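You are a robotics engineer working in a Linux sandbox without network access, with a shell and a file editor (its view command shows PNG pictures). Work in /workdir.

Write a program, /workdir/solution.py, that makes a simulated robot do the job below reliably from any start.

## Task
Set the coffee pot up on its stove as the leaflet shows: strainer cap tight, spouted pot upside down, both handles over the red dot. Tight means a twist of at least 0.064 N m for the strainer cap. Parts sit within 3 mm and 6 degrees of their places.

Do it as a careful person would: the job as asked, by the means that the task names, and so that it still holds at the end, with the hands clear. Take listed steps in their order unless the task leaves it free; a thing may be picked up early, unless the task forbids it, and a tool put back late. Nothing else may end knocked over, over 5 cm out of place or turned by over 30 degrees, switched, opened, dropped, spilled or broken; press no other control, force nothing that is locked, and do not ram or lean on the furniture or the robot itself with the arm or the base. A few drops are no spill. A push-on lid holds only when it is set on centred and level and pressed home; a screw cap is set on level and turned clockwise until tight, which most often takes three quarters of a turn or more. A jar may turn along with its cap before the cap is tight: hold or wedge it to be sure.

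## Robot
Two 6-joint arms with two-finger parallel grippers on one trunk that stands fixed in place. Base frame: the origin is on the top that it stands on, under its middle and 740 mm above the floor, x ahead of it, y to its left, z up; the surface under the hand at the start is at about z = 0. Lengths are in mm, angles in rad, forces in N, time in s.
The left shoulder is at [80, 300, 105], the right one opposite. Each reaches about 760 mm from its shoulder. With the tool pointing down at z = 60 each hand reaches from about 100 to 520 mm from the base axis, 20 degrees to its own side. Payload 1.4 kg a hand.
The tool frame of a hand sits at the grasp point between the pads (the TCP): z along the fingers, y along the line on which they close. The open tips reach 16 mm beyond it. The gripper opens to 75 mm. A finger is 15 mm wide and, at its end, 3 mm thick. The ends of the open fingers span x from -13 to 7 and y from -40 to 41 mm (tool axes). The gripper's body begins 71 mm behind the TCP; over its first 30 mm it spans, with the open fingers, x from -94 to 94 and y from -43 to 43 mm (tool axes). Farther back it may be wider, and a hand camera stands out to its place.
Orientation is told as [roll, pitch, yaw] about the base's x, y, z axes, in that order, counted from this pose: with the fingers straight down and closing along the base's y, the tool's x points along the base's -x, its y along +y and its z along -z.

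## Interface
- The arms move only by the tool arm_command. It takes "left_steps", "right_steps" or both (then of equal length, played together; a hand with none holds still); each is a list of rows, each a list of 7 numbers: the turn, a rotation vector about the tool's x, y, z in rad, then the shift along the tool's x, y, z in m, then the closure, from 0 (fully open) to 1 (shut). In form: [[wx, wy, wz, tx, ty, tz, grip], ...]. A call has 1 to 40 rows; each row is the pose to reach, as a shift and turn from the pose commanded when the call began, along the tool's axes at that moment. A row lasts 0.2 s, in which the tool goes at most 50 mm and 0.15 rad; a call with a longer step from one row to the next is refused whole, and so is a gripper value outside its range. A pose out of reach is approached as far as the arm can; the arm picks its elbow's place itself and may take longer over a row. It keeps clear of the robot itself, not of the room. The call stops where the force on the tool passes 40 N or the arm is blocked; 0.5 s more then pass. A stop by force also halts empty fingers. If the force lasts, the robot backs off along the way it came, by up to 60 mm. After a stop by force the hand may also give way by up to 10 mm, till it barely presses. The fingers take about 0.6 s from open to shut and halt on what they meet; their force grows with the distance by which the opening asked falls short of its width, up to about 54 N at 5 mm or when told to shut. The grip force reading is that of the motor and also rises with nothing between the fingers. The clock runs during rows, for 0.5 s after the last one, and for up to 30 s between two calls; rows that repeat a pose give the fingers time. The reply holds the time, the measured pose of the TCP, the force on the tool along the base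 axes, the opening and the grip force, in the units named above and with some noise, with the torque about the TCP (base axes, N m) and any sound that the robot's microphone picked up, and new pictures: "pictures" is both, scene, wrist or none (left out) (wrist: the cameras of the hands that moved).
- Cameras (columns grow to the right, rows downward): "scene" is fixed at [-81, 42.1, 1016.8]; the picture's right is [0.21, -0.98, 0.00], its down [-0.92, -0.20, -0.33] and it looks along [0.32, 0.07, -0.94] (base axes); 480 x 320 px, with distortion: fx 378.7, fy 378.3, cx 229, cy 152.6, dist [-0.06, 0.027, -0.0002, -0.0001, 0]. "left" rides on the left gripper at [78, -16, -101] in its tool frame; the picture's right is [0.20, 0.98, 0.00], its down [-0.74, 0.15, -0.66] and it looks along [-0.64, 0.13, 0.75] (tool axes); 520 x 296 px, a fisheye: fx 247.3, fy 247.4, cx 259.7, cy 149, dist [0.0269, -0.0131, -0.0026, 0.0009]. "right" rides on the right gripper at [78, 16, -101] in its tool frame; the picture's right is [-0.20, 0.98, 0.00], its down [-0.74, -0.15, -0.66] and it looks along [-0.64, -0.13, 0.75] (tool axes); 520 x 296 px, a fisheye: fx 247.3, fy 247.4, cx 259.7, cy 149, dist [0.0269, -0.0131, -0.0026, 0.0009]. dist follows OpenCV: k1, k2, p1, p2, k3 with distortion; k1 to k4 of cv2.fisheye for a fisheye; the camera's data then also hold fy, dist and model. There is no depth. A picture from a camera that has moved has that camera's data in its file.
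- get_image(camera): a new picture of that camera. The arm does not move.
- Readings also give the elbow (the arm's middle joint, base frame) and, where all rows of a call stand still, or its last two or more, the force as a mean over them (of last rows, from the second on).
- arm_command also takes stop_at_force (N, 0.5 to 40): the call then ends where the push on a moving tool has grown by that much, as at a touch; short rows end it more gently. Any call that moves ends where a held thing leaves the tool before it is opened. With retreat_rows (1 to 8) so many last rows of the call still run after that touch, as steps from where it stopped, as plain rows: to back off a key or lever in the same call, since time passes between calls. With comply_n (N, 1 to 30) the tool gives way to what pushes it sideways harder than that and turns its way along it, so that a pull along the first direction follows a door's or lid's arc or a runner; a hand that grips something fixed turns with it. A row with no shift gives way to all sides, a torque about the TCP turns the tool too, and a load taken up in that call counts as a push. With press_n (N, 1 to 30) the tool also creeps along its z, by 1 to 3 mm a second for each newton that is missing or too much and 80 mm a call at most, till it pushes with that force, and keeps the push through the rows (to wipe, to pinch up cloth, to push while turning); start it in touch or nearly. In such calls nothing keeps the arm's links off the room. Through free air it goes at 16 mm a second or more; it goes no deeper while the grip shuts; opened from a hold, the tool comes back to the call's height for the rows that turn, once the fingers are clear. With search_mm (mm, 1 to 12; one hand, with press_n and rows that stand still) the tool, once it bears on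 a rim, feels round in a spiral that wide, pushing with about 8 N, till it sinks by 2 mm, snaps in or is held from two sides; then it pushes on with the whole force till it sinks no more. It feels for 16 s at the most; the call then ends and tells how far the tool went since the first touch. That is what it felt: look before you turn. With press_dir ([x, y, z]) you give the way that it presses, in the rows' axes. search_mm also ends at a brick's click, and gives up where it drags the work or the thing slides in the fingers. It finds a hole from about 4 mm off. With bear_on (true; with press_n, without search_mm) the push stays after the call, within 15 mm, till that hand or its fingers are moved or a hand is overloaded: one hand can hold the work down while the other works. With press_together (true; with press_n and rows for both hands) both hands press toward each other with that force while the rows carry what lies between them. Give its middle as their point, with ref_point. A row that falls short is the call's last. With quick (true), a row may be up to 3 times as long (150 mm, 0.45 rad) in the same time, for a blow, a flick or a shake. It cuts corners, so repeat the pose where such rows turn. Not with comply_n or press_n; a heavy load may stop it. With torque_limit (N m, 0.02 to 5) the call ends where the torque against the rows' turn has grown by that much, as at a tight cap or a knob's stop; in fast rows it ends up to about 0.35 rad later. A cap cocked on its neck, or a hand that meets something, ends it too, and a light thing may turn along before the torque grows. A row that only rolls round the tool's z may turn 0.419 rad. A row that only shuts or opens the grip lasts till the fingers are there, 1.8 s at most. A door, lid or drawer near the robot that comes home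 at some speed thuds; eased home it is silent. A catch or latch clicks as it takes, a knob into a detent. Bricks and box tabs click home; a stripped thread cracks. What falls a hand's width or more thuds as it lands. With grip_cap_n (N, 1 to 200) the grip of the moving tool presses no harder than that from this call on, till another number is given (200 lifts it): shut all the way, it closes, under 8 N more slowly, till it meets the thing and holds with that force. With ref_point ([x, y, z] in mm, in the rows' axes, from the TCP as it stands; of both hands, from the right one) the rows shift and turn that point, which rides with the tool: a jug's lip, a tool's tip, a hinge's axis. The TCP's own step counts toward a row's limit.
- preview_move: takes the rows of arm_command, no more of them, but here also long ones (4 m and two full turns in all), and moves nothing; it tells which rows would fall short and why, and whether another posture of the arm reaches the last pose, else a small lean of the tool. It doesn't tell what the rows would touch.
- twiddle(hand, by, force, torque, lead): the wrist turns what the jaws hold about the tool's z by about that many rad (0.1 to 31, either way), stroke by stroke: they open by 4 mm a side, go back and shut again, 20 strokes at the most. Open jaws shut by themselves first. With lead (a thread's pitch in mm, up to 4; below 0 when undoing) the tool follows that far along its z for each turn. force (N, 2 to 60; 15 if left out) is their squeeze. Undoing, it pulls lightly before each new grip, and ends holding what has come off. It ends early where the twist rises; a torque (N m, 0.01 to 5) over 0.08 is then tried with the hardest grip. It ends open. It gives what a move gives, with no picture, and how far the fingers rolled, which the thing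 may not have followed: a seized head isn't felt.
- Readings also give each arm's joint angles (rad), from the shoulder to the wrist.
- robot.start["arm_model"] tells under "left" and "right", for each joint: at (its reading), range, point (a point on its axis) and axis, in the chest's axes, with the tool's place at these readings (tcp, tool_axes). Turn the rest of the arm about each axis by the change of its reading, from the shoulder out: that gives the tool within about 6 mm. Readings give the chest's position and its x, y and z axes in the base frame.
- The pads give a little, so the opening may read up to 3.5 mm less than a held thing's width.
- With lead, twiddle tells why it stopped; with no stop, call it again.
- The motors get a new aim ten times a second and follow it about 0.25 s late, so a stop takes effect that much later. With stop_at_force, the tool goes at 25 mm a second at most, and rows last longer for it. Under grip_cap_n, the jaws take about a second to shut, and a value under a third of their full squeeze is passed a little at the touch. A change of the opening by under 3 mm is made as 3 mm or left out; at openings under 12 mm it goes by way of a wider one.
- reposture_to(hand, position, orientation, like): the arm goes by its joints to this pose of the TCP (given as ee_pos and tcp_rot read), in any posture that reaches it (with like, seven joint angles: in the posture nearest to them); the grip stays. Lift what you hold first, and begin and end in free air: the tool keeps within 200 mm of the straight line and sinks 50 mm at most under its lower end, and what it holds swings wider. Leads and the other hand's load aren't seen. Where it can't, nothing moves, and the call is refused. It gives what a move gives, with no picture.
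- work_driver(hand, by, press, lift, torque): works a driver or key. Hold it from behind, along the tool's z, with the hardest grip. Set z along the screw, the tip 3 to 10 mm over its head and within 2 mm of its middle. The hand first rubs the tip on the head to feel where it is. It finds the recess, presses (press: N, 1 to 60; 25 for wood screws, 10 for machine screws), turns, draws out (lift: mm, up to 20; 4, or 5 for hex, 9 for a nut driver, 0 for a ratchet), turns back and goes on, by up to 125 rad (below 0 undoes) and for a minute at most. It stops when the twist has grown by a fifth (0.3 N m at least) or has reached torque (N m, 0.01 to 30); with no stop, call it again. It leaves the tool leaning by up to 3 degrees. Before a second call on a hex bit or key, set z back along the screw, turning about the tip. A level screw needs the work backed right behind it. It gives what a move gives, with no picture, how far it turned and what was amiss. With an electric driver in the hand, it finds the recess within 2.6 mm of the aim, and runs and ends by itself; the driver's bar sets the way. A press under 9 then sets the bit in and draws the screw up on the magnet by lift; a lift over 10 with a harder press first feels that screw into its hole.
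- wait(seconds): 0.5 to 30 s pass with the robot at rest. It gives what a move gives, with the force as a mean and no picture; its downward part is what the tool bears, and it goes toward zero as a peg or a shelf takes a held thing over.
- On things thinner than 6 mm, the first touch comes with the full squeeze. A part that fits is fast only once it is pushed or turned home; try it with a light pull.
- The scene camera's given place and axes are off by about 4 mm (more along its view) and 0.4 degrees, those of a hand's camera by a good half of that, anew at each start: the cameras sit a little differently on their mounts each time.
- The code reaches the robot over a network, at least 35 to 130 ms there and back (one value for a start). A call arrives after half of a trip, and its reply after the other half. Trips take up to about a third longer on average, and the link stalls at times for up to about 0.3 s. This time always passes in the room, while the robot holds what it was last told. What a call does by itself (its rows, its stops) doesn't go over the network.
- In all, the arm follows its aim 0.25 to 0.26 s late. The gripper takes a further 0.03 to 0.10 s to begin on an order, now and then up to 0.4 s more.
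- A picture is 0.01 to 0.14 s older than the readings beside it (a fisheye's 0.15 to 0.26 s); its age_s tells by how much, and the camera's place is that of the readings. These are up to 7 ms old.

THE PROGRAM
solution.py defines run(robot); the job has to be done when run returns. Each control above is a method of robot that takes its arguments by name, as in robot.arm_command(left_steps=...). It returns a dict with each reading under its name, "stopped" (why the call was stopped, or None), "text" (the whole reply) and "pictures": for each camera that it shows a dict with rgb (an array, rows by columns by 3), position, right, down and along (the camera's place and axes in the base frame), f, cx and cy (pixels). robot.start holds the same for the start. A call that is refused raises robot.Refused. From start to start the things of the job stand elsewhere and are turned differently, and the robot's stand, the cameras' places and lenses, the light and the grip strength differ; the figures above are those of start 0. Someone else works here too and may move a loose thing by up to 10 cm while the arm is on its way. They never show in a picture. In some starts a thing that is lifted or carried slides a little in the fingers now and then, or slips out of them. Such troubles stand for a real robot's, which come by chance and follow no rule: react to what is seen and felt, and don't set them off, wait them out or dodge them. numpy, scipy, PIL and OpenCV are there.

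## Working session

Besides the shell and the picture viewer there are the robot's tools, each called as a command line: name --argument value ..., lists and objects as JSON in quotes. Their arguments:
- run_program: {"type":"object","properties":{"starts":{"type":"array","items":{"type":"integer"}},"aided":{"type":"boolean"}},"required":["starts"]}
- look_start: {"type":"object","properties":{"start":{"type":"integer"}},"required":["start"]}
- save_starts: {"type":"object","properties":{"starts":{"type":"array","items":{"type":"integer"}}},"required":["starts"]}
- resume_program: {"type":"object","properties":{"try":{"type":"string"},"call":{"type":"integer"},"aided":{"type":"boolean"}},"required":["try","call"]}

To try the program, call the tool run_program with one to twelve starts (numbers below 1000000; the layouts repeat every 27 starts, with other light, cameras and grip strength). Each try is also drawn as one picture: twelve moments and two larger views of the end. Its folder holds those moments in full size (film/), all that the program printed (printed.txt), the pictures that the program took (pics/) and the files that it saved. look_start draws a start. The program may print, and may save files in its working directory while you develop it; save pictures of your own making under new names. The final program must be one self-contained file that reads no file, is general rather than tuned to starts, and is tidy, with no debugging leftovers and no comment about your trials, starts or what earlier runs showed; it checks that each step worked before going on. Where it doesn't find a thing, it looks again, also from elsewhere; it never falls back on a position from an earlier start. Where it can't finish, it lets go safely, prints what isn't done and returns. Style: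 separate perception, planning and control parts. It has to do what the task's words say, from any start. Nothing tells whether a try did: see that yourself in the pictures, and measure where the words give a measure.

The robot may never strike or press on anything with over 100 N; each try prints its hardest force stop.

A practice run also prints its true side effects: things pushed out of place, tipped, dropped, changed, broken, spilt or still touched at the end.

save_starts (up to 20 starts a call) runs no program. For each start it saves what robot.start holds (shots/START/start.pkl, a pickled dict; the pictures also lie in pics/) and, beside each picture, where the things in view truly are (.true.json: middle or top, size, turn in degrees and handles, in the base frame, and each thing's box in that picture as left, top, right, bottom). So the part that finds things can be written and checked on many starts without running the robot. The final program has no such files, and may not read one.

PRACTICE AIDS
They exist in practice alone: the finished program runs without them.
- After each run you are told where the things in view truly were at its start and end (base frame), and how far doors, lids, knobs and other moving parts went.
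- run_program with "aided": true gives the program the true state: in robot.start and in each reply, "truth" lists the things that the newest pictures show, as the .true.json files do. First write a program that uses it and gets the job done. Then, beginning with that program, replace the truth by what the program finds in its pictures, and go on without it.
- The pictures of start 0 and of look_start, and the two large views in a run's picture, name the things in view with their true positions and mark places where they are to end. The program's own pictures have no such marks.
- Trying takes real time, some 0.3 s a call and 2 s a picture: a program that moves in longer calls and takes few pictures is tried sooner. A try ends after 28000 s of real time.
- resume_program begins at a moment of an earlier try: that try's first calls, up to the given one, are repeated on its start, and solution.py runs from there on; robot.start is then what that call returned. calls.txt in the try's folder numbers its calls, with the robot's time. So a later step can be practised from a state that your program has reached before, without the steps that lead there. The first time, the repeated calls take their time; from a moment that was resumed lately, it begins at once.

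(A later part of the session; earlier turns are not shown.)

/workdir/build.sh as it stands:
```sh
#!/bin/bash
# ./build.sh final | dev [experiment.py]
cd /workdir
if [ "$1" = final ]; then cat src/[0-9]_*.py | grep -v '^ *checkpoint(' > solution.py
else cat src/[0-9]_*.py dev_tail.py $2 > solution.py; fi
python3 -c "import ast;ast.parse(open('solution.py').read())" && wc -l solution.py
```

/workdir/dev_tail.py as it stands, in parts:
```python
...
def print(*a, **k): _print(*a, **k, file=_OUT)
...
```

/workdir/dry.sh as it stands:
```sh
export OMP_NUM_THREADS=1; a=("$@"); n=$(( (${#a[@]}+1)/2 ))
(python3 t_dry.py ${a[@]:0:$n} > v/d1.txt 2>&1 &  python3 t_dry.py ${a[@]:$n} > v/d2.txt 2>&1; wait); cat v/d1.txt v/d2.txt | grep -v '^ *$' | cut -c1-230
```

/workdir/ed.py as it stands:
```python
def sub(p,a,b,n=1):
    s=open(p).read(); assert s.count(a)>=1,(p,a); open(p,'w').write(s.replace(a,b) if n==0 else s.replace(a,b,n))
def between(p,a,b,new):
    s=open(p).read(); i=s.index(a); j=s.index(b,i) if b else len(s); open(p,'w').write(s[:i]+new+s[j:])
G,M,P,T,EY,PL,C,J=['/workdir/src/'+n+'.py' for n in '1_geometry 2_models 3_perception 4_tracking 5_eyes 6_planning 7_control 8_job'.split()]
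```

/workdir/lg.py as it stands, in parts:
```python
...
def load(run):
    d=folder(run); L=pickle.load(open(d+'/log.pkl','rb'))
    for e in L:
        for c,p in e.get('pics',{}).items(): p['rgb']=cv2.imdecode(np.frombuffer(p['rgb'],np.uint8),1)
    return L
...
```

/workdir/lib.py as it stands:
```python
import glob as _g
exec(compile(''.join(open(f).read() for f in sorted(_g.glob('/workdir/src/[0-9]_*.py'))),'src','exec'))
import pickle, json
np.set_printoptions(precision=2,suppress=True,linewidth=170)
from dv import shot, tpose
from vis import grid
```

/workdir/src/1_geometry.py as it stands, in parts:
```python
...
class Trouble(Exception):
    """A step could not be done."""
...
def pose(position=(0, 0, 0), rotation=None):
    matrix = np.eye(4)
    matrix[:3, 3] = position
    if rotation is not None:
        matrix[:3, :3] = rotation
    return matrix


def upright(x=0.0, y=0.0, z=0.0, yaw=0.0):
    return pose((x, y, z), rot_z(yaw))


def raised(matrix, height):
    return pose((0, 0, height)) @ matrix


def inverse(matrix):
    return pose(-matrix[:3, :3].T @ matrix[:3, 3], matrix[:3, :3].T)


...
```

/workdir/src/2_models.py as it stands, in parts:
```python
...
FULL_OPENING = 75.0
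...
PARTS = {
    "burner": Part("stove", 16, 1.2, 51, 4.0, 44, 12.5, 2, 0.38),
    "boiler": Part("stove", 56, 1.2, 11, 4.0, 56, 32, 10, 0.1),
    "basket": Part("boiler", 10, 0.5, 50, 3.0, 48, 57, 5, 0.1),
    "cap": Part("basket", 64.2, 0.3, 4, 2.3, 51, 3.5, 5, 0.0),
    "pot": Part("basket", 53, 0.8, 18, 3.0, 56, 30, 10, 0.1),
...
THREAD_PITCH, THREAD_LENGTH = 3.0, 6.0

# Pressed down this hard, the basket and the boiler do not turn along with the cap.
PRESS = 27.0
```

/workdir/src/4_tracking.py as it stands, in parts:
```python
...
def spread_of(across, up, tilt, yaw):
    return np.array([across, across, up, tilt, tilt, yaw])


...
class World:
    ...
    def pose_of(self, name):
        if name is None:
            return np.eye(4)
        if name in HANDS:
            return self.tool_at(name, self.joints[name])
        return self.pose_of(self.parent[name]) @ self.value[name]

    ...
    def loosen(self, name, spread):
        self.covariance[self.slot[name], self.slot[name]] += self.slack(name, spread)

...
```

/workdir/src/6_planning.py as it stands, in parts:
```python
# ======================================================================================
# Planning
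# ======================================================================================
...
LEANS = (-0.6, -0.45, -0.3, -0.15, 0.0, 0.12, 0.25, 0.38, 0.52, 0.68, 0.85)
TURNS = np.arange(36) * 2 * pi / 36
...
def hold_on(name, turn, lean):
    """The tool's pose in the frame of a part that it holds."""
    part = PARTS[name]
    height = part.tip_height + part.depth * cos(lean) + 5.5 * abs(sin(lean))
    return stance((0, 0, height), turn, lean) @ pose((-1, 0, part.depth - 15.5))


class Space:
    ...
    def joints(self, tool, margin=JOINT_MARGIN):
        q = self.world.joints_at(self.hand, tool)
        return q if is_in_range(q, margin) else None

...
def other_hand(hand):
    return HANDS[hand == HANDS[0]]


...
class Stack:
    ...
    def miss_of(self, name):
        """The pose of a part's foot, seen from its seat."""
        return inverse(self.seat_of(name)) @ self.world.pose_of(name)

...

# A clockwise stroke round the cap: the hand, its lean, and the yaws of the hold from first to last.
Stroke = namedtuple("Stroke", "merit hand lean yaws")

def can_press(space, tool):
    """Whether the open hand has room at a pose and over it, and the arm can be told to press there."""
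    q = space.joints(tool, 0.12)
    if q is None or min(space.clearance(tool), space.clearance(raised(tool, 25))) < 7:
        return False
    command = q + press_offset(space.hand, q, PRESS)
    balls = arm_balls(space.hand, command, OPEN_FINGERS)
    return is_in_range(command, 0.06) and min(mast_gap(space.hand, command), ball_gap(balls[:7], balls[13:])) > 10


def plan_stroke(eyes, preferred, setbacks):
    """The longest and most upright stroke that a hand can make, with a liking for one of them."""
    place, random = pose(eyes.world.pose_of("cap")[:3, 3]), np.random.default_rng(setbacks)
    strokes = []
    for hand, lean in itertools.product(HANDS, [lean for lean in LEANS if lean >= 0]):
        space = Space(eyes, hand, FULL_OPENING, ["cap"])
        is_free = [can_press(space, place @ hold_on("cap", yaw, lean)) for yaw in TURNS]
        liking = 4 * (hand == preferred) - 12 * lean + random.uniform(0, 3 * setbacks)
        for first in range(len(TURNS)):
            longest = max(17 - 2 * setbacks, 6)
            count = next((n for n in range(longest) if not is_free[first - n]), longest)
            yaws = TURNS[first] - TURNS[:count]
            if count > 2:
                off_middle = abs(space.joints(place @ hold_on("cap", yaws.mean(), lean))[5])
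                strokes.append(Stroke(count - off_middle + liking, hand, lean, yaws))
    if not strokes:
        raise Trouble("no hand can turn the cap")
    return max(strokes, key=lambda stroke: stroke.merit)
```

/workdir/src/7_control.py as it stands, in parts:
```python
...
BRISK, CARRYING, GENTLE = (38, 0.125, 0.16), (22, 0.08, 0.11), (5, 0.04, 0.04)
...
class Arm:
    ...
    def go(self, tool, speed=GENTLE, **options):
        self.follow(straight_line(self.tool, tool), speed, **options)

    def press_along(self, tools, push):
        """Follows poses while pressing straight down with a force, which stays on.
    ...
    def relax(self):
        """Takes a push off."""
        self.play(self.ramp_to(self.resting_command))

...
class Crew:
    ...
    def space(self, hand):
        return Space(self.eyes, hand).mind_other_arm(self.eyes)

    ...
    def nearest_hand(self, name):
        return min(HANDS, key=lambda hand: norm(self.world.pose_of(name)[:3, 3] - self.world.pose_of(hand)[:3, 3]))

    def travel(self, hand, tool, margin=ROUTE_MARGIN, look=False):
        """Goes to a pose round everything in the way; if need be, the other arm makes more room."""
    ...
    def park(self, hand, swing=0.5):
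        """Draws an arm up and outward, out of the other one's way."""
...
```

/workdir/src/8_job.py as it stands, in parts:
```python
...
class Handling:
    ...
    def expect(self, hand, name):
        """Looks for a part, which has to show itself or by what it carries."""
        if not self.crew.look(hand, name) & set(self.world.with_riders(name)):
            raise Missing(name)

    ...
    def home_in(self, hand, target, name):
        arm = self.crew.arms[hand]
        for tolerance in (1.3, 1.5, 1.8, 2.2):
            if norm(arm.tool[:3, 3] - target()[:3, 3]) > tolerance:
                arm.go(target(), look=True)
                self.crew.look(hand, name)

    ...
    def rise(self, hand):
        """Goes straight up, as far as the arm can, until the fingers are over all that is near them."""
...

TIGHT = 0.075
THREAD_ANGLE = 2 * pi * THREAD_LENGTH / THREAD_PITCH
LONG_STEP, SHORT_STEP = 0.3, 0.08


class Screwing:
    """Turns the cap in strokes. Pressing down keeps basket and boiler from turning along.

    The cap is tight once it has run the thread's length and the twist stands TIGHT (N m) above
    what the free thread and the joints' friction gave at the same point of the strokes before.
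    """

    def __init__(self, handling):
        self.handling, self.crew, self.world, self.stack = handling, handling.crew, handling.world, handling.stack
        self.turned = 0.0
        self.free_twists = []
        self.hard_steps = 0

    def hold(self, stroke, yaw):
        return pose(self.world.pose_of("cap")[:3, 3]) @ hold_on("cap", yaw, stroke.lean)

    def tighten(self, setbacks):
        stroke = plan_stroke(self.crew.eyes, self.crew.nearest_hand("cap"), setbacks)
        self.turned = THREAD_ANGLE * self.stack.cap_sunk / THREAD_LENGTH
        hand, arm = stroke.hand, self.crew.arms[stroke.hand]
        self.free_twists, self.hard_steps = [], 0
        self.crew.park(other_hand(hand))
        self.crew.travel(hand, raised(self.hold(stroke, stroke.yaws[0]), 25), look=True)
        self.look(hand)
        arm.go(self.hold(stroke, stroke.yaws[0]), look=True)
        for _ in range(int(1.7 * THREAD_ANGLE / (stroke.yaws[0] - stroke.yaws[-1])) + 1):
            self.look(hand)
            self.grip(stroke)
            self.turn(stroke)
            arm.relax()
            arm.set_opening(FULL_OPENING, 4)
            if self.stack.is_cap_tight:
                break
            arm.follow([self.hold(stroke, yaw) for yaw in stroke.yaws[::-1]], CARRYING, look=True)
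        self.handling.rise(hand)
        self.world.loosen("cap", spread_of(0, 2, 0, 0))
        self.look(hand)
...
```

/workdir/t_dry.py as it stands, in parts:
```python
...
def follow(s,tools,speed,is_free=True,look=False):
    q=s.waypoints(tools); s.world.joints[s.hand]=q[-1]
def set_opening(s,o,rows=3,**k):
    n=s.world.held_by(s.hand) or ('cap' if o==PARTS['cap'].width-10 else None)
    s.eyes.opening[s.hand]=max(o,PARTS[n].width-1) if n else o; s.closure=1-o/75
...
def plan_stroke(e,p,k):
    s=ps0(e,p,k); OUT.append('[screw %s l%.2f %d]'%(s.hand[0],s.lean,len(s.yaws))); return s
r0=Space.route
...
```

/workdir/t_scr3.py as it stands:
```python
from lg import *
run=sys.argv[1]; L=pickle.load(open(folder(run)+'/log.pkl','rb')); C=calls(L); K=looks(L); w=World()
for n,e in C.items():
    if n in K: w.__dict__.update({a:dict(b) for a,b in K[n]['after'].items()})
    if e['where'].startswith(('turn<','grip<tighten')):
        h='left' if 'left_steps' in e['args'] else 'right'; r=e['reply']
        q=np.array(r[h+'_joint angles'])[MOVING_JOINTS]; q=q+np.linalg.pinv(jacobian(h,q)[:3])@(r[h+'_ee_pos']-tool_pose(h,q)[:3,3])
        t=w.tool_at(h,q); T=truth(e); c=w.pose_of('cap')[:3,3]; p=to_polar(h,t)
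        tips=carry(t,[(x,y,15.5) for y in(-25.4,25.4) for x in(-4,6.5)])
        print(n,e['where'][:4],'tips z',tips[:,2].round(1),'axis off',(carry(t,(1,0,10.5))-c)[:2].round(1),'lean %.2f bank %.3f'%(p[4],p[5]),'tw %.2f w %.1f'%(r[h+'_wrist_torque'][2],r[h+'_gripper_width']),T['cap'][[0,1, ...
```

```bash
cd /workdir && for r in 28_4 28_6 28_7; do echo $r; python3 t_scr3.py $r | tail -19 | cut -c1-135; done; grep -h "grip_force\|gripper_force" runs/028_start2/calls.txt | head -2; python3 - <<'E'
import pickle
for r in (2,4,6,7):
    L=pickle.load(open(f'/workdir/runs/028_start{r}/log.pkl','rb'))
    print(r,[max(e['reply']['left_gripper_force'],e['reply']['right_gripper_force']) for e in L if 'reply' in e and e['where'].startswith('turn')][:3])
E
```

```text
28_4
145 turn tips z [127.8 125.3 126.4 123.9] axis off [ 2.1 -1.9] lean 0.24 bank -0.028 tw 0.02 w 49.1 [ 121. -120.  126.    0.]
146 turn tips z [127.3 124.8 126.1 123.5] axis off [ 2.6 -2.2] lean 0.25 bank -0.025 tw 0.07 w 49.1 [ 121. -120.  125.    0.]
151 grip tips z [132.5 129.9 132.5 129.9] axis off [-0.6 -0.2] lean 0.25 bank -0.000 tw 0.03 w 57.2 [ 121. -120.  126.    0.]
152 grip tips z [132.5 129.9 132.5 129.9] axis off [-0.6 -0.2] lean 0.25 bank -0.001 tw 0.03 w 49.3 [ 121. -120.  126.    0.]
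153 turn tips z [127.2 124.8 127.6 125.2] axis off [-1.3 -2.5] lean 0.23 bank 0.009 tw 0.07 w 49.3 [ 121. -120.  125.    0.]
154 turn tips z [126.9 124.5 127.1 124.8] axis off [-0.9 -2.8] lean 0.23 bank 0.006 tw 0.04 w 49.3 [ 121. -120.  125.    0.]
155 turn tips z [126.9 124.5 126.8 124.4] axis off [-0.6 -3. ] lean 0.23 bank -0.001 tw 0.07 w 49.3 [ 121. -120.  125.    0.]
156 turn tips z [126.8 124.5 126.4 124. ] axis off [-0.2 -3.2] lean 0.23 bank -0.009 tw 0.05 w 49.3 [ 121. -120.  125.    0.]
157 turn tips z [128.3 125.9 127.5 125. ] axis off [ 0.4 -2.8] lean 0.23 bank -0.017 tw 0.04 w 49.3 [ 121. -120.  125.    0.]
158 turn tips z [127.6 125.2 126.6 124.2] axis off [ 0.6 -2.8] lean 0.23 bank -0.020 tw 0.05 w 49.3 [ 121. -120.  125.    0.]
159 turn tips z [127.8 125.3 126.4 124. ] axis off [ 0.8 -3. ] lean 0.24 bank -0.028 tw 0.04 w 49.3 [ 121. -120.  124.    0.]
160 turn tips z [127.6 125.1 126.2 123.6] axis off [ 1. -3.] lean 0.25 bank -0.029 tw 0.07 w 49.1 [ 121. -120.  124.    0.]
165 grip tips z [129.9 127.3 129.9 127.4] axis off [ 0.2 -0.2] lean 0.24 bank 0.000 tw -0.02 w 57.1 [ 121. -120.  124.    0.]
166 grip tips z [129.9 127.4 129.9 127.3] axis off [ 0.1 -0. ] lean 0.24 bank -0.000 tw -0.01 w 49.5 [ 121. -119.  124.    0.]
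167 turn tips z [124.6 122.2 125.3 122.9] axis off [ 0.1 -2.6] lean 0.23 bank 0.014 tw 0.05 w 49.5 [ 121. -119.  124.    0.]
168 turn tips z [124.5 122.2 124.9 122.6] axis off [ 0.2 -2.8] lean 0.23 bank 0.008 tw 0.12 w 49.5 [ 121. -119.  124.    0.]
169 turn tips z [124.5 122.1 124.7 122.3] axis off [-0.2 -2.8] lean 0.23 bank 0.004 tw 0.11 w 49.5 [ 121. -119.  124.    0.]
170 turn tips z [124.4 122.  124.6 122.2] axis off [-0.  -3.3] lean 0.23 bank 0.004 tw 0.17 w 49.5 [ 121. -120.  124.    0.]
171 turn tips z [124.1 121.9 124.2 121.9] axis off [-0.2 -4. ] lean 0.22 bank 0.001 tw 0.23 w 49.3 [ 121. -121.  124.    0.]
28_6
156 grip tips z [133.3 129.4 133.4 129.5] axis off [0.5 1. ] lean 0.38 bank 0.001 tw 0.01 w 57.3 [275.  -3. 126.   0.]
157 grip tips z [133.5 129.6 133.4 129.5] axis off [0.9 1.2] lean 0.38 bank -0.000 tw -0.05 w 49.3 [275.  -2. 126.   0.]
158 turn tips z [128.5 124.7 128.9 125.1] axis off [-0.8  3.6] lean 0.37 bank 0.009 tw 0.08 w 49.3 [275.  -2. 126.   0.]
159 turn tips z [127.3 123.6 127.9 124.1] axis off [-1.   3.8] lean 0.36 bank 0.012 tw 0.11 w 49.3 [275.  -2. 126.   0.]
160 turn tips z [125.4 121.8 125.8 122.2] axis off [-0.8  3.9] lean 0.35 bank 0.010 tw 0.07 w 49.3 [275.  -2. 126.   0.]
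161 turn tips z [123.7 120.3 123.8 120.3] axis off [-0.8  3.8] lean 0.34 bank 0.002 tw 0.04 w 49.3 [275.  -2. 125.   0.]
162 turn tips z [123.7 120.2 123.4 119.9] axis off [-0.6  3.5] lean 0.34 bank -0.006 tw 0.03 w 49.3 [275.  -2. 125.   0.]
163 turn tips z [124.  120.5 123.2 119.7] axis off [-0.3  2.9] lean 0.34 bank -0.016 tw 0.04 w 49.3 [275.  -2. 125.   0.]
164 turn tips z [124.9 121.2 123.5 119.9] axis off [0.3 2.1] lean 0.35 bank -0.028 tw 0.04 w 49.3 [275.  -2. 125.   0.]
171 grip tips z [131.5 127.6 131.8 127.9] axis off [0.2 1.4] lean 0.38 bank 0.006 tw -0.03 w 57.1 [275.  -2. 125.   0.]
172 grip tips z [131.7 127.8 132.  128.1] axis off [0.1 1.6] lean 0.38 bank 0.006 tw -0.01 w 49.6 [275.  -1. 125.   0.]
173 turn tips z [126.4 122.7 127.  123.2] axis off [-2.  4.] lean 0.36 bank 0.012 tw 0.07 w 49.6 [275.  -1. 125.   0.]
174 turn tips z [125.7 122.  126.5 122.8] axis off [-1.9  4.7] lean 0.36 bank 0.016 tw 0.09 w 49.6 [275.  -1. 125.   0.]
175 turn tips z [125.5 121.8 126.  122.3] axis off [-1.6  5. ] lean 0.35 bank 0.011 tw 0.03 w 49.6 [275.  -1. 125.   0.]
176 turn tips z [121.7 118.2 121.7 118.2] axis off [-1.3  5. ] lean 0.34 bank 0.001 tw 0.06 w 49.6 [275.  -1. 124.   0.]
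177 turn tips z [121.8 118.2 121.3 117.8] axis off [-1.1  4.9] lean 0.34 bank -0.008 tw 0.05 w 49.6 [275.  -1. 124.   0.]
178 turn tips z [121.8 118.3 121.  117.6] axis off [-0.5  4.6] lean 0.34 bank -0.016 tw 0.11 w 49.6 [275.  -1. 124.   0.]
179 turn tips z [122.3 118.7 121.  117.4] axis off [0.6 3.8] lean 0.35 bank -0.027 tw 0.19 w 49.6 [276.  -1. 124.   0.]
180 turn tips z [122.2 118.6 121.  117.4] axis off [0.4 3.9] lean 0.35 bank -0.026 tw 0.17 w 49.6 [275.  -1. 124.   0.]
28_7
150 turn tips z [125.3 123.  124.2 121.8] axis off [-1.1  3.8] lean 0.22 bank -0.023 tw 0.09 w 49.1 [178. -11. 126.   0.]
151 turn tips z [125.6 123.2 124.2 121.7] axis off [-0.6  3.7] lean 0.23 bank -0.030 tw 0.08 w 49.1 [178. -11. 126.   0.]
152 turn tips z [125.6 123.1 123.9 121.4] axis off [-1.1  3.2] lean 0.24 bank -0.035 tw 0.05 w 49.1 [178. -12. 125.   0.]
158 grip tips z [130.8 128.3 130.9 128.3] axis off [ 0.1 -1. ] lean 0.25 bank 0.000 tw -0.01 w 57.1 [178. -12. 126.   0.]
159 grip tips z [130.8 128.3 130.9 128.3] axis off [-0.2 -0.9] lean 0.25 bank 0.001 tw -0.02 w 49.5 [178. -12. 126.   0.]
160 turn tips z [126.2 123.8 126.8 124.4] axis off [-2.8  1.4] lean 0.24 bank 0.012 tw 0.05 w 49.5 [178. -12. 125.   0.]
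161 turn tips z [126.2 123.8 126.6 124.1] axis off [-3.3  1.4] lean 0.24 bank 0.007 tw 0.04 w 49.5 [178. -12. 125.   0.]
162 turn tips z [126.1 123.7 126.2 123.8] axis off [-3.7  1.9] lean 0.23 bank 0.001 tw 0.06 w 49.5 [178. -12. 125.   0.]
163 turn tips z [125.8 123.3 125.5 123.1] axis off [-2.8  2.1] lean 0.24 bank -0.004 tw 0.04 w 49.5 [178. -12. 125.   0.]
164 turn tips z [123.4 121.  122.7 120.4] axis off [-3.1  1.9] lean 0.23 bank -0.013 tw 0.06 w 49.5 [178. -12. 125.   0.]
165 turn tips z [123.4 121.  122.4 120. ] axis off [-3.2  2. ] lean 0.23 bank -0.020 tw 0.03 w 49.5 [178. -12. 125.   0.]
166 turn tips z [123.5 121.  122.1 119.6] axis off [-2.5  2.4] lean 0.24 bank -0.028 tw 0.03 w 49.5 [178. -12. 124.   0.]
167 turn tips z [123.6 121.  122.2 119.6] axis off [-2.1  2.3] lean 0.25 bank -0.029 tw 0.05 w 49.5 [178. -12. 124.   0.]
171 grip tips z [130.5 127.9 130.3 127.8] axis off [-0.2 -0.1] lean 0.25 bank -0.003 tw 0.03 w 57.3 [178. -12. 124.   0.]
172 grip tips z [130.6 128.  130.4 127.9] axis off [-0.   0.1] lean 0.25 bank -0.003 tw 0.02 w 49.1 [178. -12. 124.   0.]
173 turn tips z [126.  123.6 126.2 123.7] axis off [-1.8  2.9] lean 0.24 bank 0.003 tw 0.07 w 49.1 [178. -12. 124.   0.]
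174 turn tips z [125.3 122.8 125.4 123. ] axis off [-2.1  3.4] lean 0.24 bank 0.003 tw 0.10 w 49.1 [178. -12. 124.   0.]
175 turn tips z [125.5 123.1 125.5 123.1] axis off [-2.4  3.2] lean 0.23 bank 0.001 tw 0.21 w 49.1 [178. -12. 124.   0.]
176 turn tips z [125.5 123.1 125.6 123.2] axis off [-2.3  3.6] lean 0.23 bank 0.002 tw 0.22 w 49.1 [178. -12. 124.   0.]
2 [50.8, 50.3, 50.4]
4 [54.1, 53.5, 53.2]
6 [49.1, 48.5, 49.3]
7 [56.6, 56.2, 56.1]
```

```bash
cd /workdir && for r in 4 6 7; do grep -B1 "checkpoint the boiler's handle" runs/028_start$r/log.txt | head -1 | cut -c1-200; done; python3 - <<'E'
from ed import *
between(J,'TIGHT = 0.075','# ======================================================================================\n# The job: its steps','''THREAD_ANGLE = 2 * pi * THREAD_LENGTH / THREAD_PITCH
LONG_STEP, SHORT_STEP, LAST_BIT = 0.3, 0.08, 0.2
TIGHT = 0.075


class Screwing:
    """Turns the cap in strokes. Pressing down keeps basket and boiler from turning along.

    Long strokes with a light press run the cap down the thread. Under the full press the fingers
    creep down the cap toward the basket, so it is drawn tight in a short stroke from a fresh grip,
    until the twist stands TIGHT (N m) above what the free thread and the joints' friction gave.
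    """

    def __init__(self, handling):
        self.handling, self.crew, self.world, self.stack = handling, handling.crew, handling.world, handling.stack
        self.turned = 0.0
        self.free_twists = []

    def hold(self, stroke, angle):
        """The pose of the tool round the cap, at an angle from the stroke's start."""
        return pose(self.world.pose_of("cap")[:3, 3] + (0, 0, 0.7)) @ hold_on("cap", stroke.start - angle, stroke.lean)

    def tighten(self, setbacks):
        stroke = plan_stroke(self.crew.eyes, self.crew.nearest_hand("cap"), setbacks)
        hand, arm = stroke.hand, self.crew.arms[stroke.hand]
        self.turned, self.free_twists = THREAD_ANGLE * self.stack.cap_sunk / THREAD_LENGTH, [0.08]
        self.crew.park(other_hand(hand))
        self.crew.travel(hand, raised(self.hold(stroke, 0), 25), look=True)
        self.look(hand)
        arm.go(self.hold(stroke, 0), look=True)
        for _ in range(int(1.5 * THREAD_ANGLE / stroke.span) + 7):
            self.look(hand)
            self.grip(stroke)
            angle = self.run_down(stroke) if self.turned < THREAD_ANGLE - LAST_BIT - 0.1 else self.draw_tight(stroke)
            self.release(stroke)
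            if self.stack.is_cap_tight:
                break
            arm.follow([self.hold(stroke, back) for back in np.linspace(angle, 0, 16)], CARRYING, look=True)
        self.handling.rise(hand)
        self.world.loosen("cap", spread_of(0, 2, 0, 0))
        self.look(hand)
        if not self.stack.is_cap_tight:
            raise Trouble("the cap does not come tight")

    def look(self, hand):
        """Checks the count of the turns against how far the cap is seen to have sunk."""
        self.handling.expect(hand, "cap")
        gap = self.stack.miss_of("cap")[2, 3]
        if abs(gap) > 1.4:
            self.stack.is_cap_tight = self.stack.is_cap_tight and gap < 0
            self.stack.cap_sunk = np.clip(self.stack.cap_sunk - gap, 0, THREAD_LENGTH)
            self.turned = THREAD_ANGLE * self.stack.cap_sunk / THREAD_LENGTH

    def grip(self, stroke):
        arm, width = self.crew.arms[stroke.hand], PARTS["cap"].width
        self.handling.home_in(stroke.hand, partial(self.hold, stroke, 0), "cap")
        arm.set_opening(width + 6, 2)
        arm.set_opening(width - 10, 4)
        if abs(arm.opening - width) > 4.5:
            raise Trouble("the fingers did not close on the cap")

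    def release(self, stroke):
        self.crew.arms[stroke.hand].relax()
        self.crew.arms[stroke.hand].set_opening(FULL_OPENING, 4)
        self.world.loosen("cap", spread_of(0.1, 0.6, 0.002, 0))
        self.world.loosen("boiler", spread_of(0.8, 0.1, 0.004, 0.05))

    def run_down(self, stroke):
        """One stroke along the free thread. Returns its angle."""
        span = min(stroke.span, THREAD_ANGLE - LAST_BIT - self.turned)
        steps = self.turn(stroke, np.linspace(0, span, int(span / LONG_STEP) + 2), LIGHT_PRESS)
        self.free_twists += [twist for angle, twist in steps if angle < SHORTEST_STROKE]
        return span

    def draw_tight(self, stroke):
        """One short stroke, until the twist is high twice running. Returns its angle."""
        hard_steps = 0
        for angle, twist in self.turn(stroke, np.arange(0, SHORTEST_STROKE, SHORT_STEP), FULL_PRESS):
            hard_steps = hard_steps + 1 if twist > np.median(self.free_twists) + TIGHT else 0
            # Half a turn beyond the thread's end, the basket can only have turned along with a tight cap.
            if hard_steps == 2 or self.turned > THREAD_ANGLE + pi:
                self.stack.is_cap_tight = True
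                break
        return angle

    def turn(self, stroke, angles, push):
        """Turns the gripped cap from angle to angle. Yields each with the twist there."""
        arm, axis = self.crew.arms[stroke.hand], pose(self.world.pose_of("cap")[:3, 3])
        gripped = inverse(axis) @ arm.tool
        for start, end in zip(angles, angles[1:]):
            twist = arm.press_along([axis @ upright(z=-THREAD_PITCH * angle / (2 * pi), yaw=-angle) @ gripped
                                     for angle in np.linspace(start, end, 2 + int((end - start) / 0.07))], push)
            self.count(end - start)
            yield end, twist

    def count(self, angle):
        self.turned += angle
        sunk = THREAD_LENGTH * min(self.turned / THREAD_ANGLE, 1)
        self.world.value["cap"][2, 3] -= sunk - self.stack.cap_sunk
        self.stack.cap_sunk = sunk


''')
sub(M,'''# Pressed down this hard, the basket and the boiler do not turn along with the cap.
PRESS = 27.0''','''# Pressed down this hard, the basket does not turn along: while the cap runs free, and till it is tight.
LIGHT_PRESS, FULL_PRESS = 16.0, 27.0''')
sub(PL,'q, PRESS)','q, FULL_PRESS)')
sub(PL,'''# A clockwise stroke round the cap: the hand, its lean, and the yaws of the hold from first to last.
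Stroke = namedtuple("Stroke", "merit hand lean yaws")''','''# A clockwise stroke round the cap: the hand, its lean, the hold's first yaw, and how far it turns.
Stroke = namedtuple("Stroke", "merit hand lean start span")
SHORTEST_STROKE = 0.62''')
sub(PL,'''    """The longest and most upright stroke that a hand can make, with a liking for one of them."""''','''    """The longest stroke that a hand can make, with a liking for one hand and for a slight lean."""''')
sub(PL,'[lean for lean in LEANS if lean >= 0]','[lean for lean in LEANS if lean > 0]')
sub(PL,'- 12 * lean + random','- 15 * abs(lean - 0.25) + random')
between(PL,'            yaws = TURNS[first] - TURNS[:count]','    if not strokes','''            span = (count - 1) * TURNS[1]
            if span > SHORTEST_STROKE:
                off_middle = abs(space.joints(place @ hold_on("cap", TURNS[first - count // 2], lean))[5])
                strokes.append(Stroke(count - off_middle + liking, hand, lean, TURNS[first], span))
''')
sub('/workdir/t_dry.py','len(s.yaws)','s.span*5.73+1')
E
./dry.sh 0 4 16 17; ./build.sh dev
```

```text
#174 look r cap | cap 0.80/64/1 sto 0.95/65/0 boi 0.50/24/1 bas 1.00/19/2 pot 1.00/11/0   MISS [-0.1 -0.3 -0.5] y0.0 t0.4 true [ 0.   0.  -6.2] y-0 t0
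#183 look l cap | cap 0.86/64/1 sto 0.92/37/1 boi 1.00/24/1 bas 0.95/19/2 pot 1.00/64/0   MISS [-0.  -0.1 -0.5] y-0.0 t0.4 true [ 0.   0.  -6.2] y-0 t0
#179 look l cap | cap 1.00/64/0 sto 0.73/30/1 bas 1.00/19/0 pot 1.00/13/1   MISS [-0.2 -0.2 -0.2] y0.0 t0.3 true [ 0.   0.  -6.2] y0 t0
 0 st(211,  46) 10s  bur:r0.38/34 boi:l0.12/32 bas:l0.38/30 cap:l0.25/31 [screw l l0.25 15] pot:l-0.30/24 {2.1s} {0.9s}
 4 st(122,-119) 14s  bur:l0.38/34 boi:l0.25/31 bas:l0.38/28 cap:l0.38/28 [screw r l0.25 13] pot:r0.38/22
16 st(197,-174) 9s  bur:l0.38/34 boi:l0.38/30 bas:l0.52/27 cap:l0.52/26 [screw r l0.25 13] pot:l0.25/31 pot:r0.38/27 (noview r pot) (noview r pot) (noview r pot) {0.9s}
17 st(352,  53) 7s  bur:l0.38/31 boi:l0.12/32 bas:l0.38/30 cap:l0.25/30 [screw l l0.38 13] pot:l0.38/28
2405 solution.py
```

run_program --starts '[0,1,2,3,5,8,9,10,11,12,13,14]' --aided true

```text
start 0: the program ran to its end; ended at 626 s after 243 calls; force stops 0; side effects: none; picture: runs/029_start0/film.png
truly, at the start (base frame, mm): spirit stove middle [192.0, 37.0, 34.0], turned -153.0 degrees; brass burner middle [121.0, -139.0, 12.0], turned -110.0 degrees; water boiler middle [306.0, 482.0, 30.0], turned 114.0 degrees; coffee basket middle [293.0, 298.0, 34.0], turned 109.0 degrees; spouted pot middle [334.0, -28.0, 30.0], turned 87.0 degrees; strainer cap middle [400.0, 223.0, 6.0], turned 168.0 degrees; leaflet middle [624.0, 47.0, 133.0], turned -81.0 degrees
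truly, at the end (base frame, mm): spirit stove middle [192.0, 37.0, 34.0], turned -153.0 degrees; brass burner middle [210.0, 47.0, 28.0], turned 67.0 degrees; water boiler middle [183.0, 33.0, 86.0], turned -152.0 degrees; coffee basket middle [209.0, 48.0, 100.0], turned 41.0 degrees; spouted pot middle [196.0, 42.0, 149.0], turned -153.0 degrees; strainer cap middle [209.0, 48.0, 130.0], turned 99.0 degrees
END [] 2 troubles

start 1: the program ran to its end; ended at 551 s after 227 calls; force stops 0; side effects: none; picture: runs/029_start1/film.png
truly, at the start (base frame, mm): spirit stove middle [143.0, 92.0, 34.0], turned 98.0 degrees; brass burner middle [341.0, -121.0, 12.0], turned -50.0 degrees; water boiler middle [291.0, 65.0, 30.0], turned 70.0 degrees; coffee basket middle [266.0, 242.0, 34.0], turned 114.0 degrees; spouted pot middle [171.0, -64.0, 30.0], turned 165.0 degrees; strainer cap middle [442.0, 293.0, 6.0], turned -19.0 degrees; leaflet middle [612.0, 154.0, 133.0], turned -87.0 degrees
truly, at the end (base frame, mm): spirit stove middle [143.0, 92.0, 34.0], turned 98.0 degrees; brass burner middle [145.0, 71.0, 28.0], turned -45.0 degrees; water boiler middle [143.0, 101.0, 86.0], turned 95.0 degrees; coffee basket middle [145.0, 70.0, 100.0], turned 49.0 degrees; spouted pot middle [143.0, 84.0, 149.0], turned 98.0 degrees; leaflet middle [612.0, 154.0, 133.0], turned -87.0 degrees
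END [] 0 troubles

start 2: the program ran to its end; ended at 515 s after 200 calls; force stops 0; side effects: none; picture: runs/029_start2/film.png
truly, at the start (base frame, mm): spirit stove middle [200.0, -3.0, 34.0], turned -29.0 degrees; brass burner middle [382.0, 7.0, 12.0], turned 130.0 degrees; water boiler middle [265.0, 200.0, 30.0], turned 175.0 degrees; coffee basket middle [434.0, 244.0, 34.0], turned -159.0 degrees; spouted pot middle [361.0, -299.0, 30.0], turned -157.0 degrees; strainer cap middle [309.0, 412.0, 6.0], turned -91.0 degrees; leaflet middle [606.0, 40.0, 133.0], turned -89.0 degrees
truly, at the end (base frame, mm): spirit stove middle [200.0, -3.0, 34.0], turned -29.0 degrees; brass burner middle [182.0, 7.0, 28.0], turned 10.0 degrees; water boiler middle [207.0, -7.0, 86.0], turned -31.0 degrees; coffee basket middle [182.0, 8.0, 100.0], turned 122.0 degrees; spouted pot middle [194.0, 2.0, 149.0], turned -28.0 degrees; strainer cap middle [182.0, 8.0, 130.0], turned -171.0 degrees
END [] 0 troubles

start 3: the program ran to its end; ended at 600 s after 233 calls; force stops 0; side effects: none; picture: runs/029_start3/film.png
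truly, at the start (base frame, mm): spirit stove middle [357.0, 209.0, 34.0], turned -119.0 degrees; brass burner middle [321.0, -8.0, 12.0], turned -66.0 degrees; water boiler middle [120.0, 145.0, 30.0], turned -69.0 degrees; coffee basket middle [196.0, 342.0, 34.0], turned -144.0 degrees; spouted pot middle [262.0, -189.0, 30.0], turned -119.0 degrees; strainer cap middle [346.0, 411.0, 6.0], turned 28.0 degrees; leaflet middle [569.0, 206.0, 133.0], turned -88.0 degrees
truly, at the end (base frame, mm): spirit stove middle [357.0, 209.0, 34.0], turned -119.0 degrees; brass burner middle [367.0, 227.0, 28.0], turned -95.0 degrees; water boiler middle [354.0, 201.0, 86.0], turned -119.0 degrees; coffee basket middle [369.0, 226.0, 100.0], turned 143.0 degrees; spouted pot middle [362.0, 213.0, 149.0], turned -119.0 degrees; leaflet middle [569.0, 206.0, 133.0], turned -88.0 degrees
END [] 1 troubles

start 5: the program ran to its end; ended at 541 s after 214 calls; force stops 0; side effects: none; picture: runs/029_start5/film.png
truly, at the start (base frame, mm): spirit stove middle [194.0, 89.0, 34.0], turned -9.0 degrees; brass burner middle [384.0, 0.0, 12.0], turned 99.0 degrees; water boiler middle [281.0, 234.0, 30.0], turned -68.0 degrees; coffee basket middle [339.0, 73.0, 34.0], turned -171.0 degrees; spouted pot middle [372.0, -147.0, 30.0], turned 119.0 degrees; strainer cap middle [231.0, 357.0, 6.0], turned -48.0 degrees; leaflet middle [574.0, 61.0, 133.0], turned -98.0 degrees
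truly, at the end (base frame, mm): spirit stove middle [194.0, 89.0, 34.0], turned -9.0 degrees; brass burner middle [173.0, 93.0, 28.0], turned 70.0 degrees; water boiler middle [202.0, 86.0, 86.0], turned -12.0 degrees; coffee basket middle [172.0, 92.0, 100.0], turned 104.0 degrees; spouted pot middle [186.0, 90.0, 149.0], turned -9.0 degrees
END [] 0 troubles

start 8: the program ran to its end; ended at 154 s after 59 calls; force stops 0; side effects: none; picture: runs/029_start8/film.png
truly, at the start (base frame, mm): spirit stove middle [226.0, 20.0, 34.0], turned 89.0 degrees; brass burner middle [138.0, 192.0, 12.0], turned -25.0 degrees; water boiler middle [361.0, -37.0, 30.0], turned 59.0 degrees; coffee basket middle [37.0, -115.0, 34.0], turned -170.0 degrees; spouted pot middle [244.0, 251.0, 30.0], turned -114.0 degrees; strainer cap middle [76.0, 99.0, 6.0], turned -5.0 degrees
truly, at the end (base frame, mm): spirit stove middle [173.0, 83.0, 34.0], turned 87.0 degrees; brass burner middle [138.0, 192.0, 12.0], turned -25.0 degrees; water boiler middle [361.0, -37.0, 30.0], turned 59.0 degrees; coffee basket middle [37.0, -115.0, 34.0], turned -170.0 degrees; spouted pot middle [244.0, 251.0, 30.0], turned -114.0 degrees; strainer cap middle [76.0, 99.0, 6.0], turned -5.0 degrees
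END ['the burner in its ring'] 8 troubles

start 9: the program ran to its end; ended at 550 s after 217 calls; force stops 0; side effects: none; picture: runs/029_start9/film.png
truly, at the start (base frame, mm): spirit stove middle [143.0, -84.0, 34.0], turned -72.0 degrees; brass burner middle [396.0, -275.0, 12.0], turned -75.0 degrees; water boiler middle [163.0, 190.0, 30.0], turned -72.0 degrees; coffee basket middle [362.0, -53.0, 34.0], turned -172.0 degrees; spouted pot middle [487.0, -420.0, 30.0], turned -171.0 degrees; strainer cap middle [398.0, 202.0, 6.0], turned 11.0 degrees; leaflet middle [585.0, -95.0, 133.0], turned -97.0 degrees
truly, at the end (base frame, mm): spirit stove middle [143.0, -84.0, 34.0], turned -72.0 degrees; brass burner middle [137.0, -63.0, 28.0], turned -57.0 degrees; water boiler middle [146.0, -91.0, 86.0], turned -73.0 degrees; coffee basket middle [137.0, -63.0, 100.0], turned -113.0 degrees; spouted pot middle [142.0, -77.0, 149.0], turned -72.0 degrees; strainer cap middle [137.0, -63.0, 130.0], turned -81.0 degrees
END [] 0 troubles

start 10: the program ran to its end; ended at 530 s after 215 calls; force stops 0; side effects: none; picture: runs/029_start10/film.png
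truly, at the start (base frame, mm): spirit stove middle [315.0, -429.0, 34.0], turned -23.0 degrees; brass burner middle [537.0, -215.0, 12.0], turned -165.0 degrees; water boiler middle [148.0, 42.0, 30.0], turned 132.0 degrees; coffee basket middle [360.0, -67.0, 34.0], turned 119.0 degrees; spouted pot middle [625.0, -410.0, 30.0], turned 23.0 degrees; strainer cap middle [203.0, -215.0, 6.0], turned 176.0 degrees
truly, at the end (base frame, mm): spirit stove middle [315.0, -429.0, 34.0], turned -23.0 degrees; brass burner middle [295.0, -420.0, 28.0], turned 171.0 degrees; water boiler middle [322.0, -432.0, 86.0], turned -25.0 degrees; coffee basket middle [295.0, -420.0, 100.0], turned 88.0 degrees; spouted pot middle [308.0, -426.0, 149.0], turned -24.0 degrees; strainer cap middle [295.0, -420.0, 130.0], turned 144.0 degrees
END [] 0 troubles

start 11: the program ran to its end; ended at 649 s after 233 calls; force stops 0; side effects: none; picture: runs/029_start11/film.png
truly, at the start (base frame, mm): spirit stove middle [179.0, 45.0, 34.0], turned 148.0 degrees; brass burner middle [227.0, -91.0, 12.0], turned -51.0 degrees; water boiler middle [256.0, 218.0, 30.0], turned 90.0 degrees; coffee basket middle [345.0, 398.0, 34.0], turned -175.0 degrees; spouted pot middle [397.0, -134.0, 30.0], turned -7.0 degrees; strainer cap middle [349.0, 98.0, 6.0], turned -3.0 degrees; leaflet middle [601.0, 28.0, 133.0], turned -90.0 degrees
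truly, at the end (base frame, mm): spirit stove middle [179.0, 45.0, 34.0], turned 148.0 degrees; water boiler middle [171.0, 47.0, 86.0], turned 149.0 degrees; coffee basket middle [293.0, 53.0, 33.0], turned -124.0 degrees; spouted pot middle [397.0, -134.0, 30.0], turned -7.0 degrees; strainer cap middle [353.0, 58.0, 6.0], turned -9.0 degrees
END ['the basket in the boiler'] 9 troubles

start 12: the program ran to its end; ended at 986 s after 369 calls; force stops 0; side effects: none; picture: runs/029_start12/film.png
truly, at the start (base frame, mm): spirit stove middle [163.0, 63.0, 34.0], turned 154.0 degrees; brass burner middle [337.0, -97.0, 12.0], turned -64.0 degrees; water boiler middle [368.0, 142.0, 30.0], turned -55.0 degrees; coffee basket middle [178.0, 202.0, 34.0], turned -18.0 degrees; spouted pot middle [206.0, -178.0, 30.0], turned 90.0 degrees; strainer cap middle [325.0, 323.0, 6.0], turned 2.0 degrees; leaflet middle [609.0, 115.0, 133.0], turned -87.0 degrees
truly, at the end (base frame, mm): spirit stove middle [163.0, 63.0, 34.0], turned 154.0 degrees; water boiler middle [154.0, 60.0, 57.0], turned 174.0 degrees; coffee basket middle [163.0, 63.0, 88.0], turned -75.0 degrees; spouted pot middle [132.0, -89.0, 30.0], turned 123.0 degrees; strainer cap middle [141.0, 74.0, 107.0], turned -62.0 degrees
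END ['the basket in the boiler'] 10 troubles

start 13: the program ran to its end; ended at 583 s after 234 calls; force stops 1, the hardest at 40 N; side effects: none; picture: runs/029_start13/film.png
truly, at the start (base frame, mm): spirit stove middle [311.0, 189.0, 34.0], turned 75.0 degrees; brass burner middle [379.0, 50.0, 12.0], turned -51.0 degrees; water boiler middle [129.0, 467.0, 30.0], turned 166.0 degrees; coffee basket middle [277.0, 350.0, 34.0], turned 89.0 degrees; spouted pot middle [283.0, -92.0, 30.0], turned 47.0 degrees; strainer cap middle [7.0, 172.0, 6.0], turned -43.0 degrees; leaflet middle [573.0, 175.0, 133.0], turned -88.0 degrees
truly, at the end (base frame, mm): spirit stove middle [311.0, 189.0, 34.0], turned 75.0 degrees; brass burner middle [305.0, 168.0, 28.0], turned -157.0 degrees; water boiler middle [314.0, 198.0, 86.0], turned 74.0 degrees; coffee basket middle [306.0, 169.0, 100.0], turned 99.0 degrees; spouted pot middle [310.0, 184.0, 149.0], turned 75.0 degrees; leaflet middle [573.0, 175.0, 133.0], turned -88.0 degrees
END [] 5 troubles

start 14: the program ran to its end; ended at 575 s after 228 calls; force stops 0; side effects: none; picture: runs/029_start14/film.png
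truly, at the start (base frame, mm): spirit stove middle [372.0, -117.0, 34.0], turned -41.0 degrees; brass burner middle [-1.0, -168.0, 12.0], turned -23.0 degrees; water boiler middle [433.0, -540.0, 30.0], turned -83.0 degrees; coffee basket middle [515.0, -369.0, 34.0], turned 145.0 degrees; spouted pot middle [203.0, -362.0, 30.0], turned -87.0 degrees; strainer cap middle [428.0, -334.0, 6.0], turned -31.0 degrees; leaflet middle [-40.0, -495.0, 133.0], turned 134.0 degrees
truly, at the end (base frame, mm): spirit stove middle [372.0, -117.0, 34.0], turned -41.0 degrees; brass burner middle [355.0, -104.0, 28.0], turned -14.0 degrees; water boiler middle [377.0, -123.0, 86.0], turned -42.0 degrees; coffee basket middle [355.0, -103.0, 100.0], turned 149.0 degrees; spouted pot middle [366.0, -112.0, 149.0], turned -41.0 degrees; strainer cap middle [355.0, -103.0, 130.0], turned -37.0 degrees; leaflet middle [-40.0, -495.0, 133.0], turned 134.0 degrees
END [] 0 troubles
```

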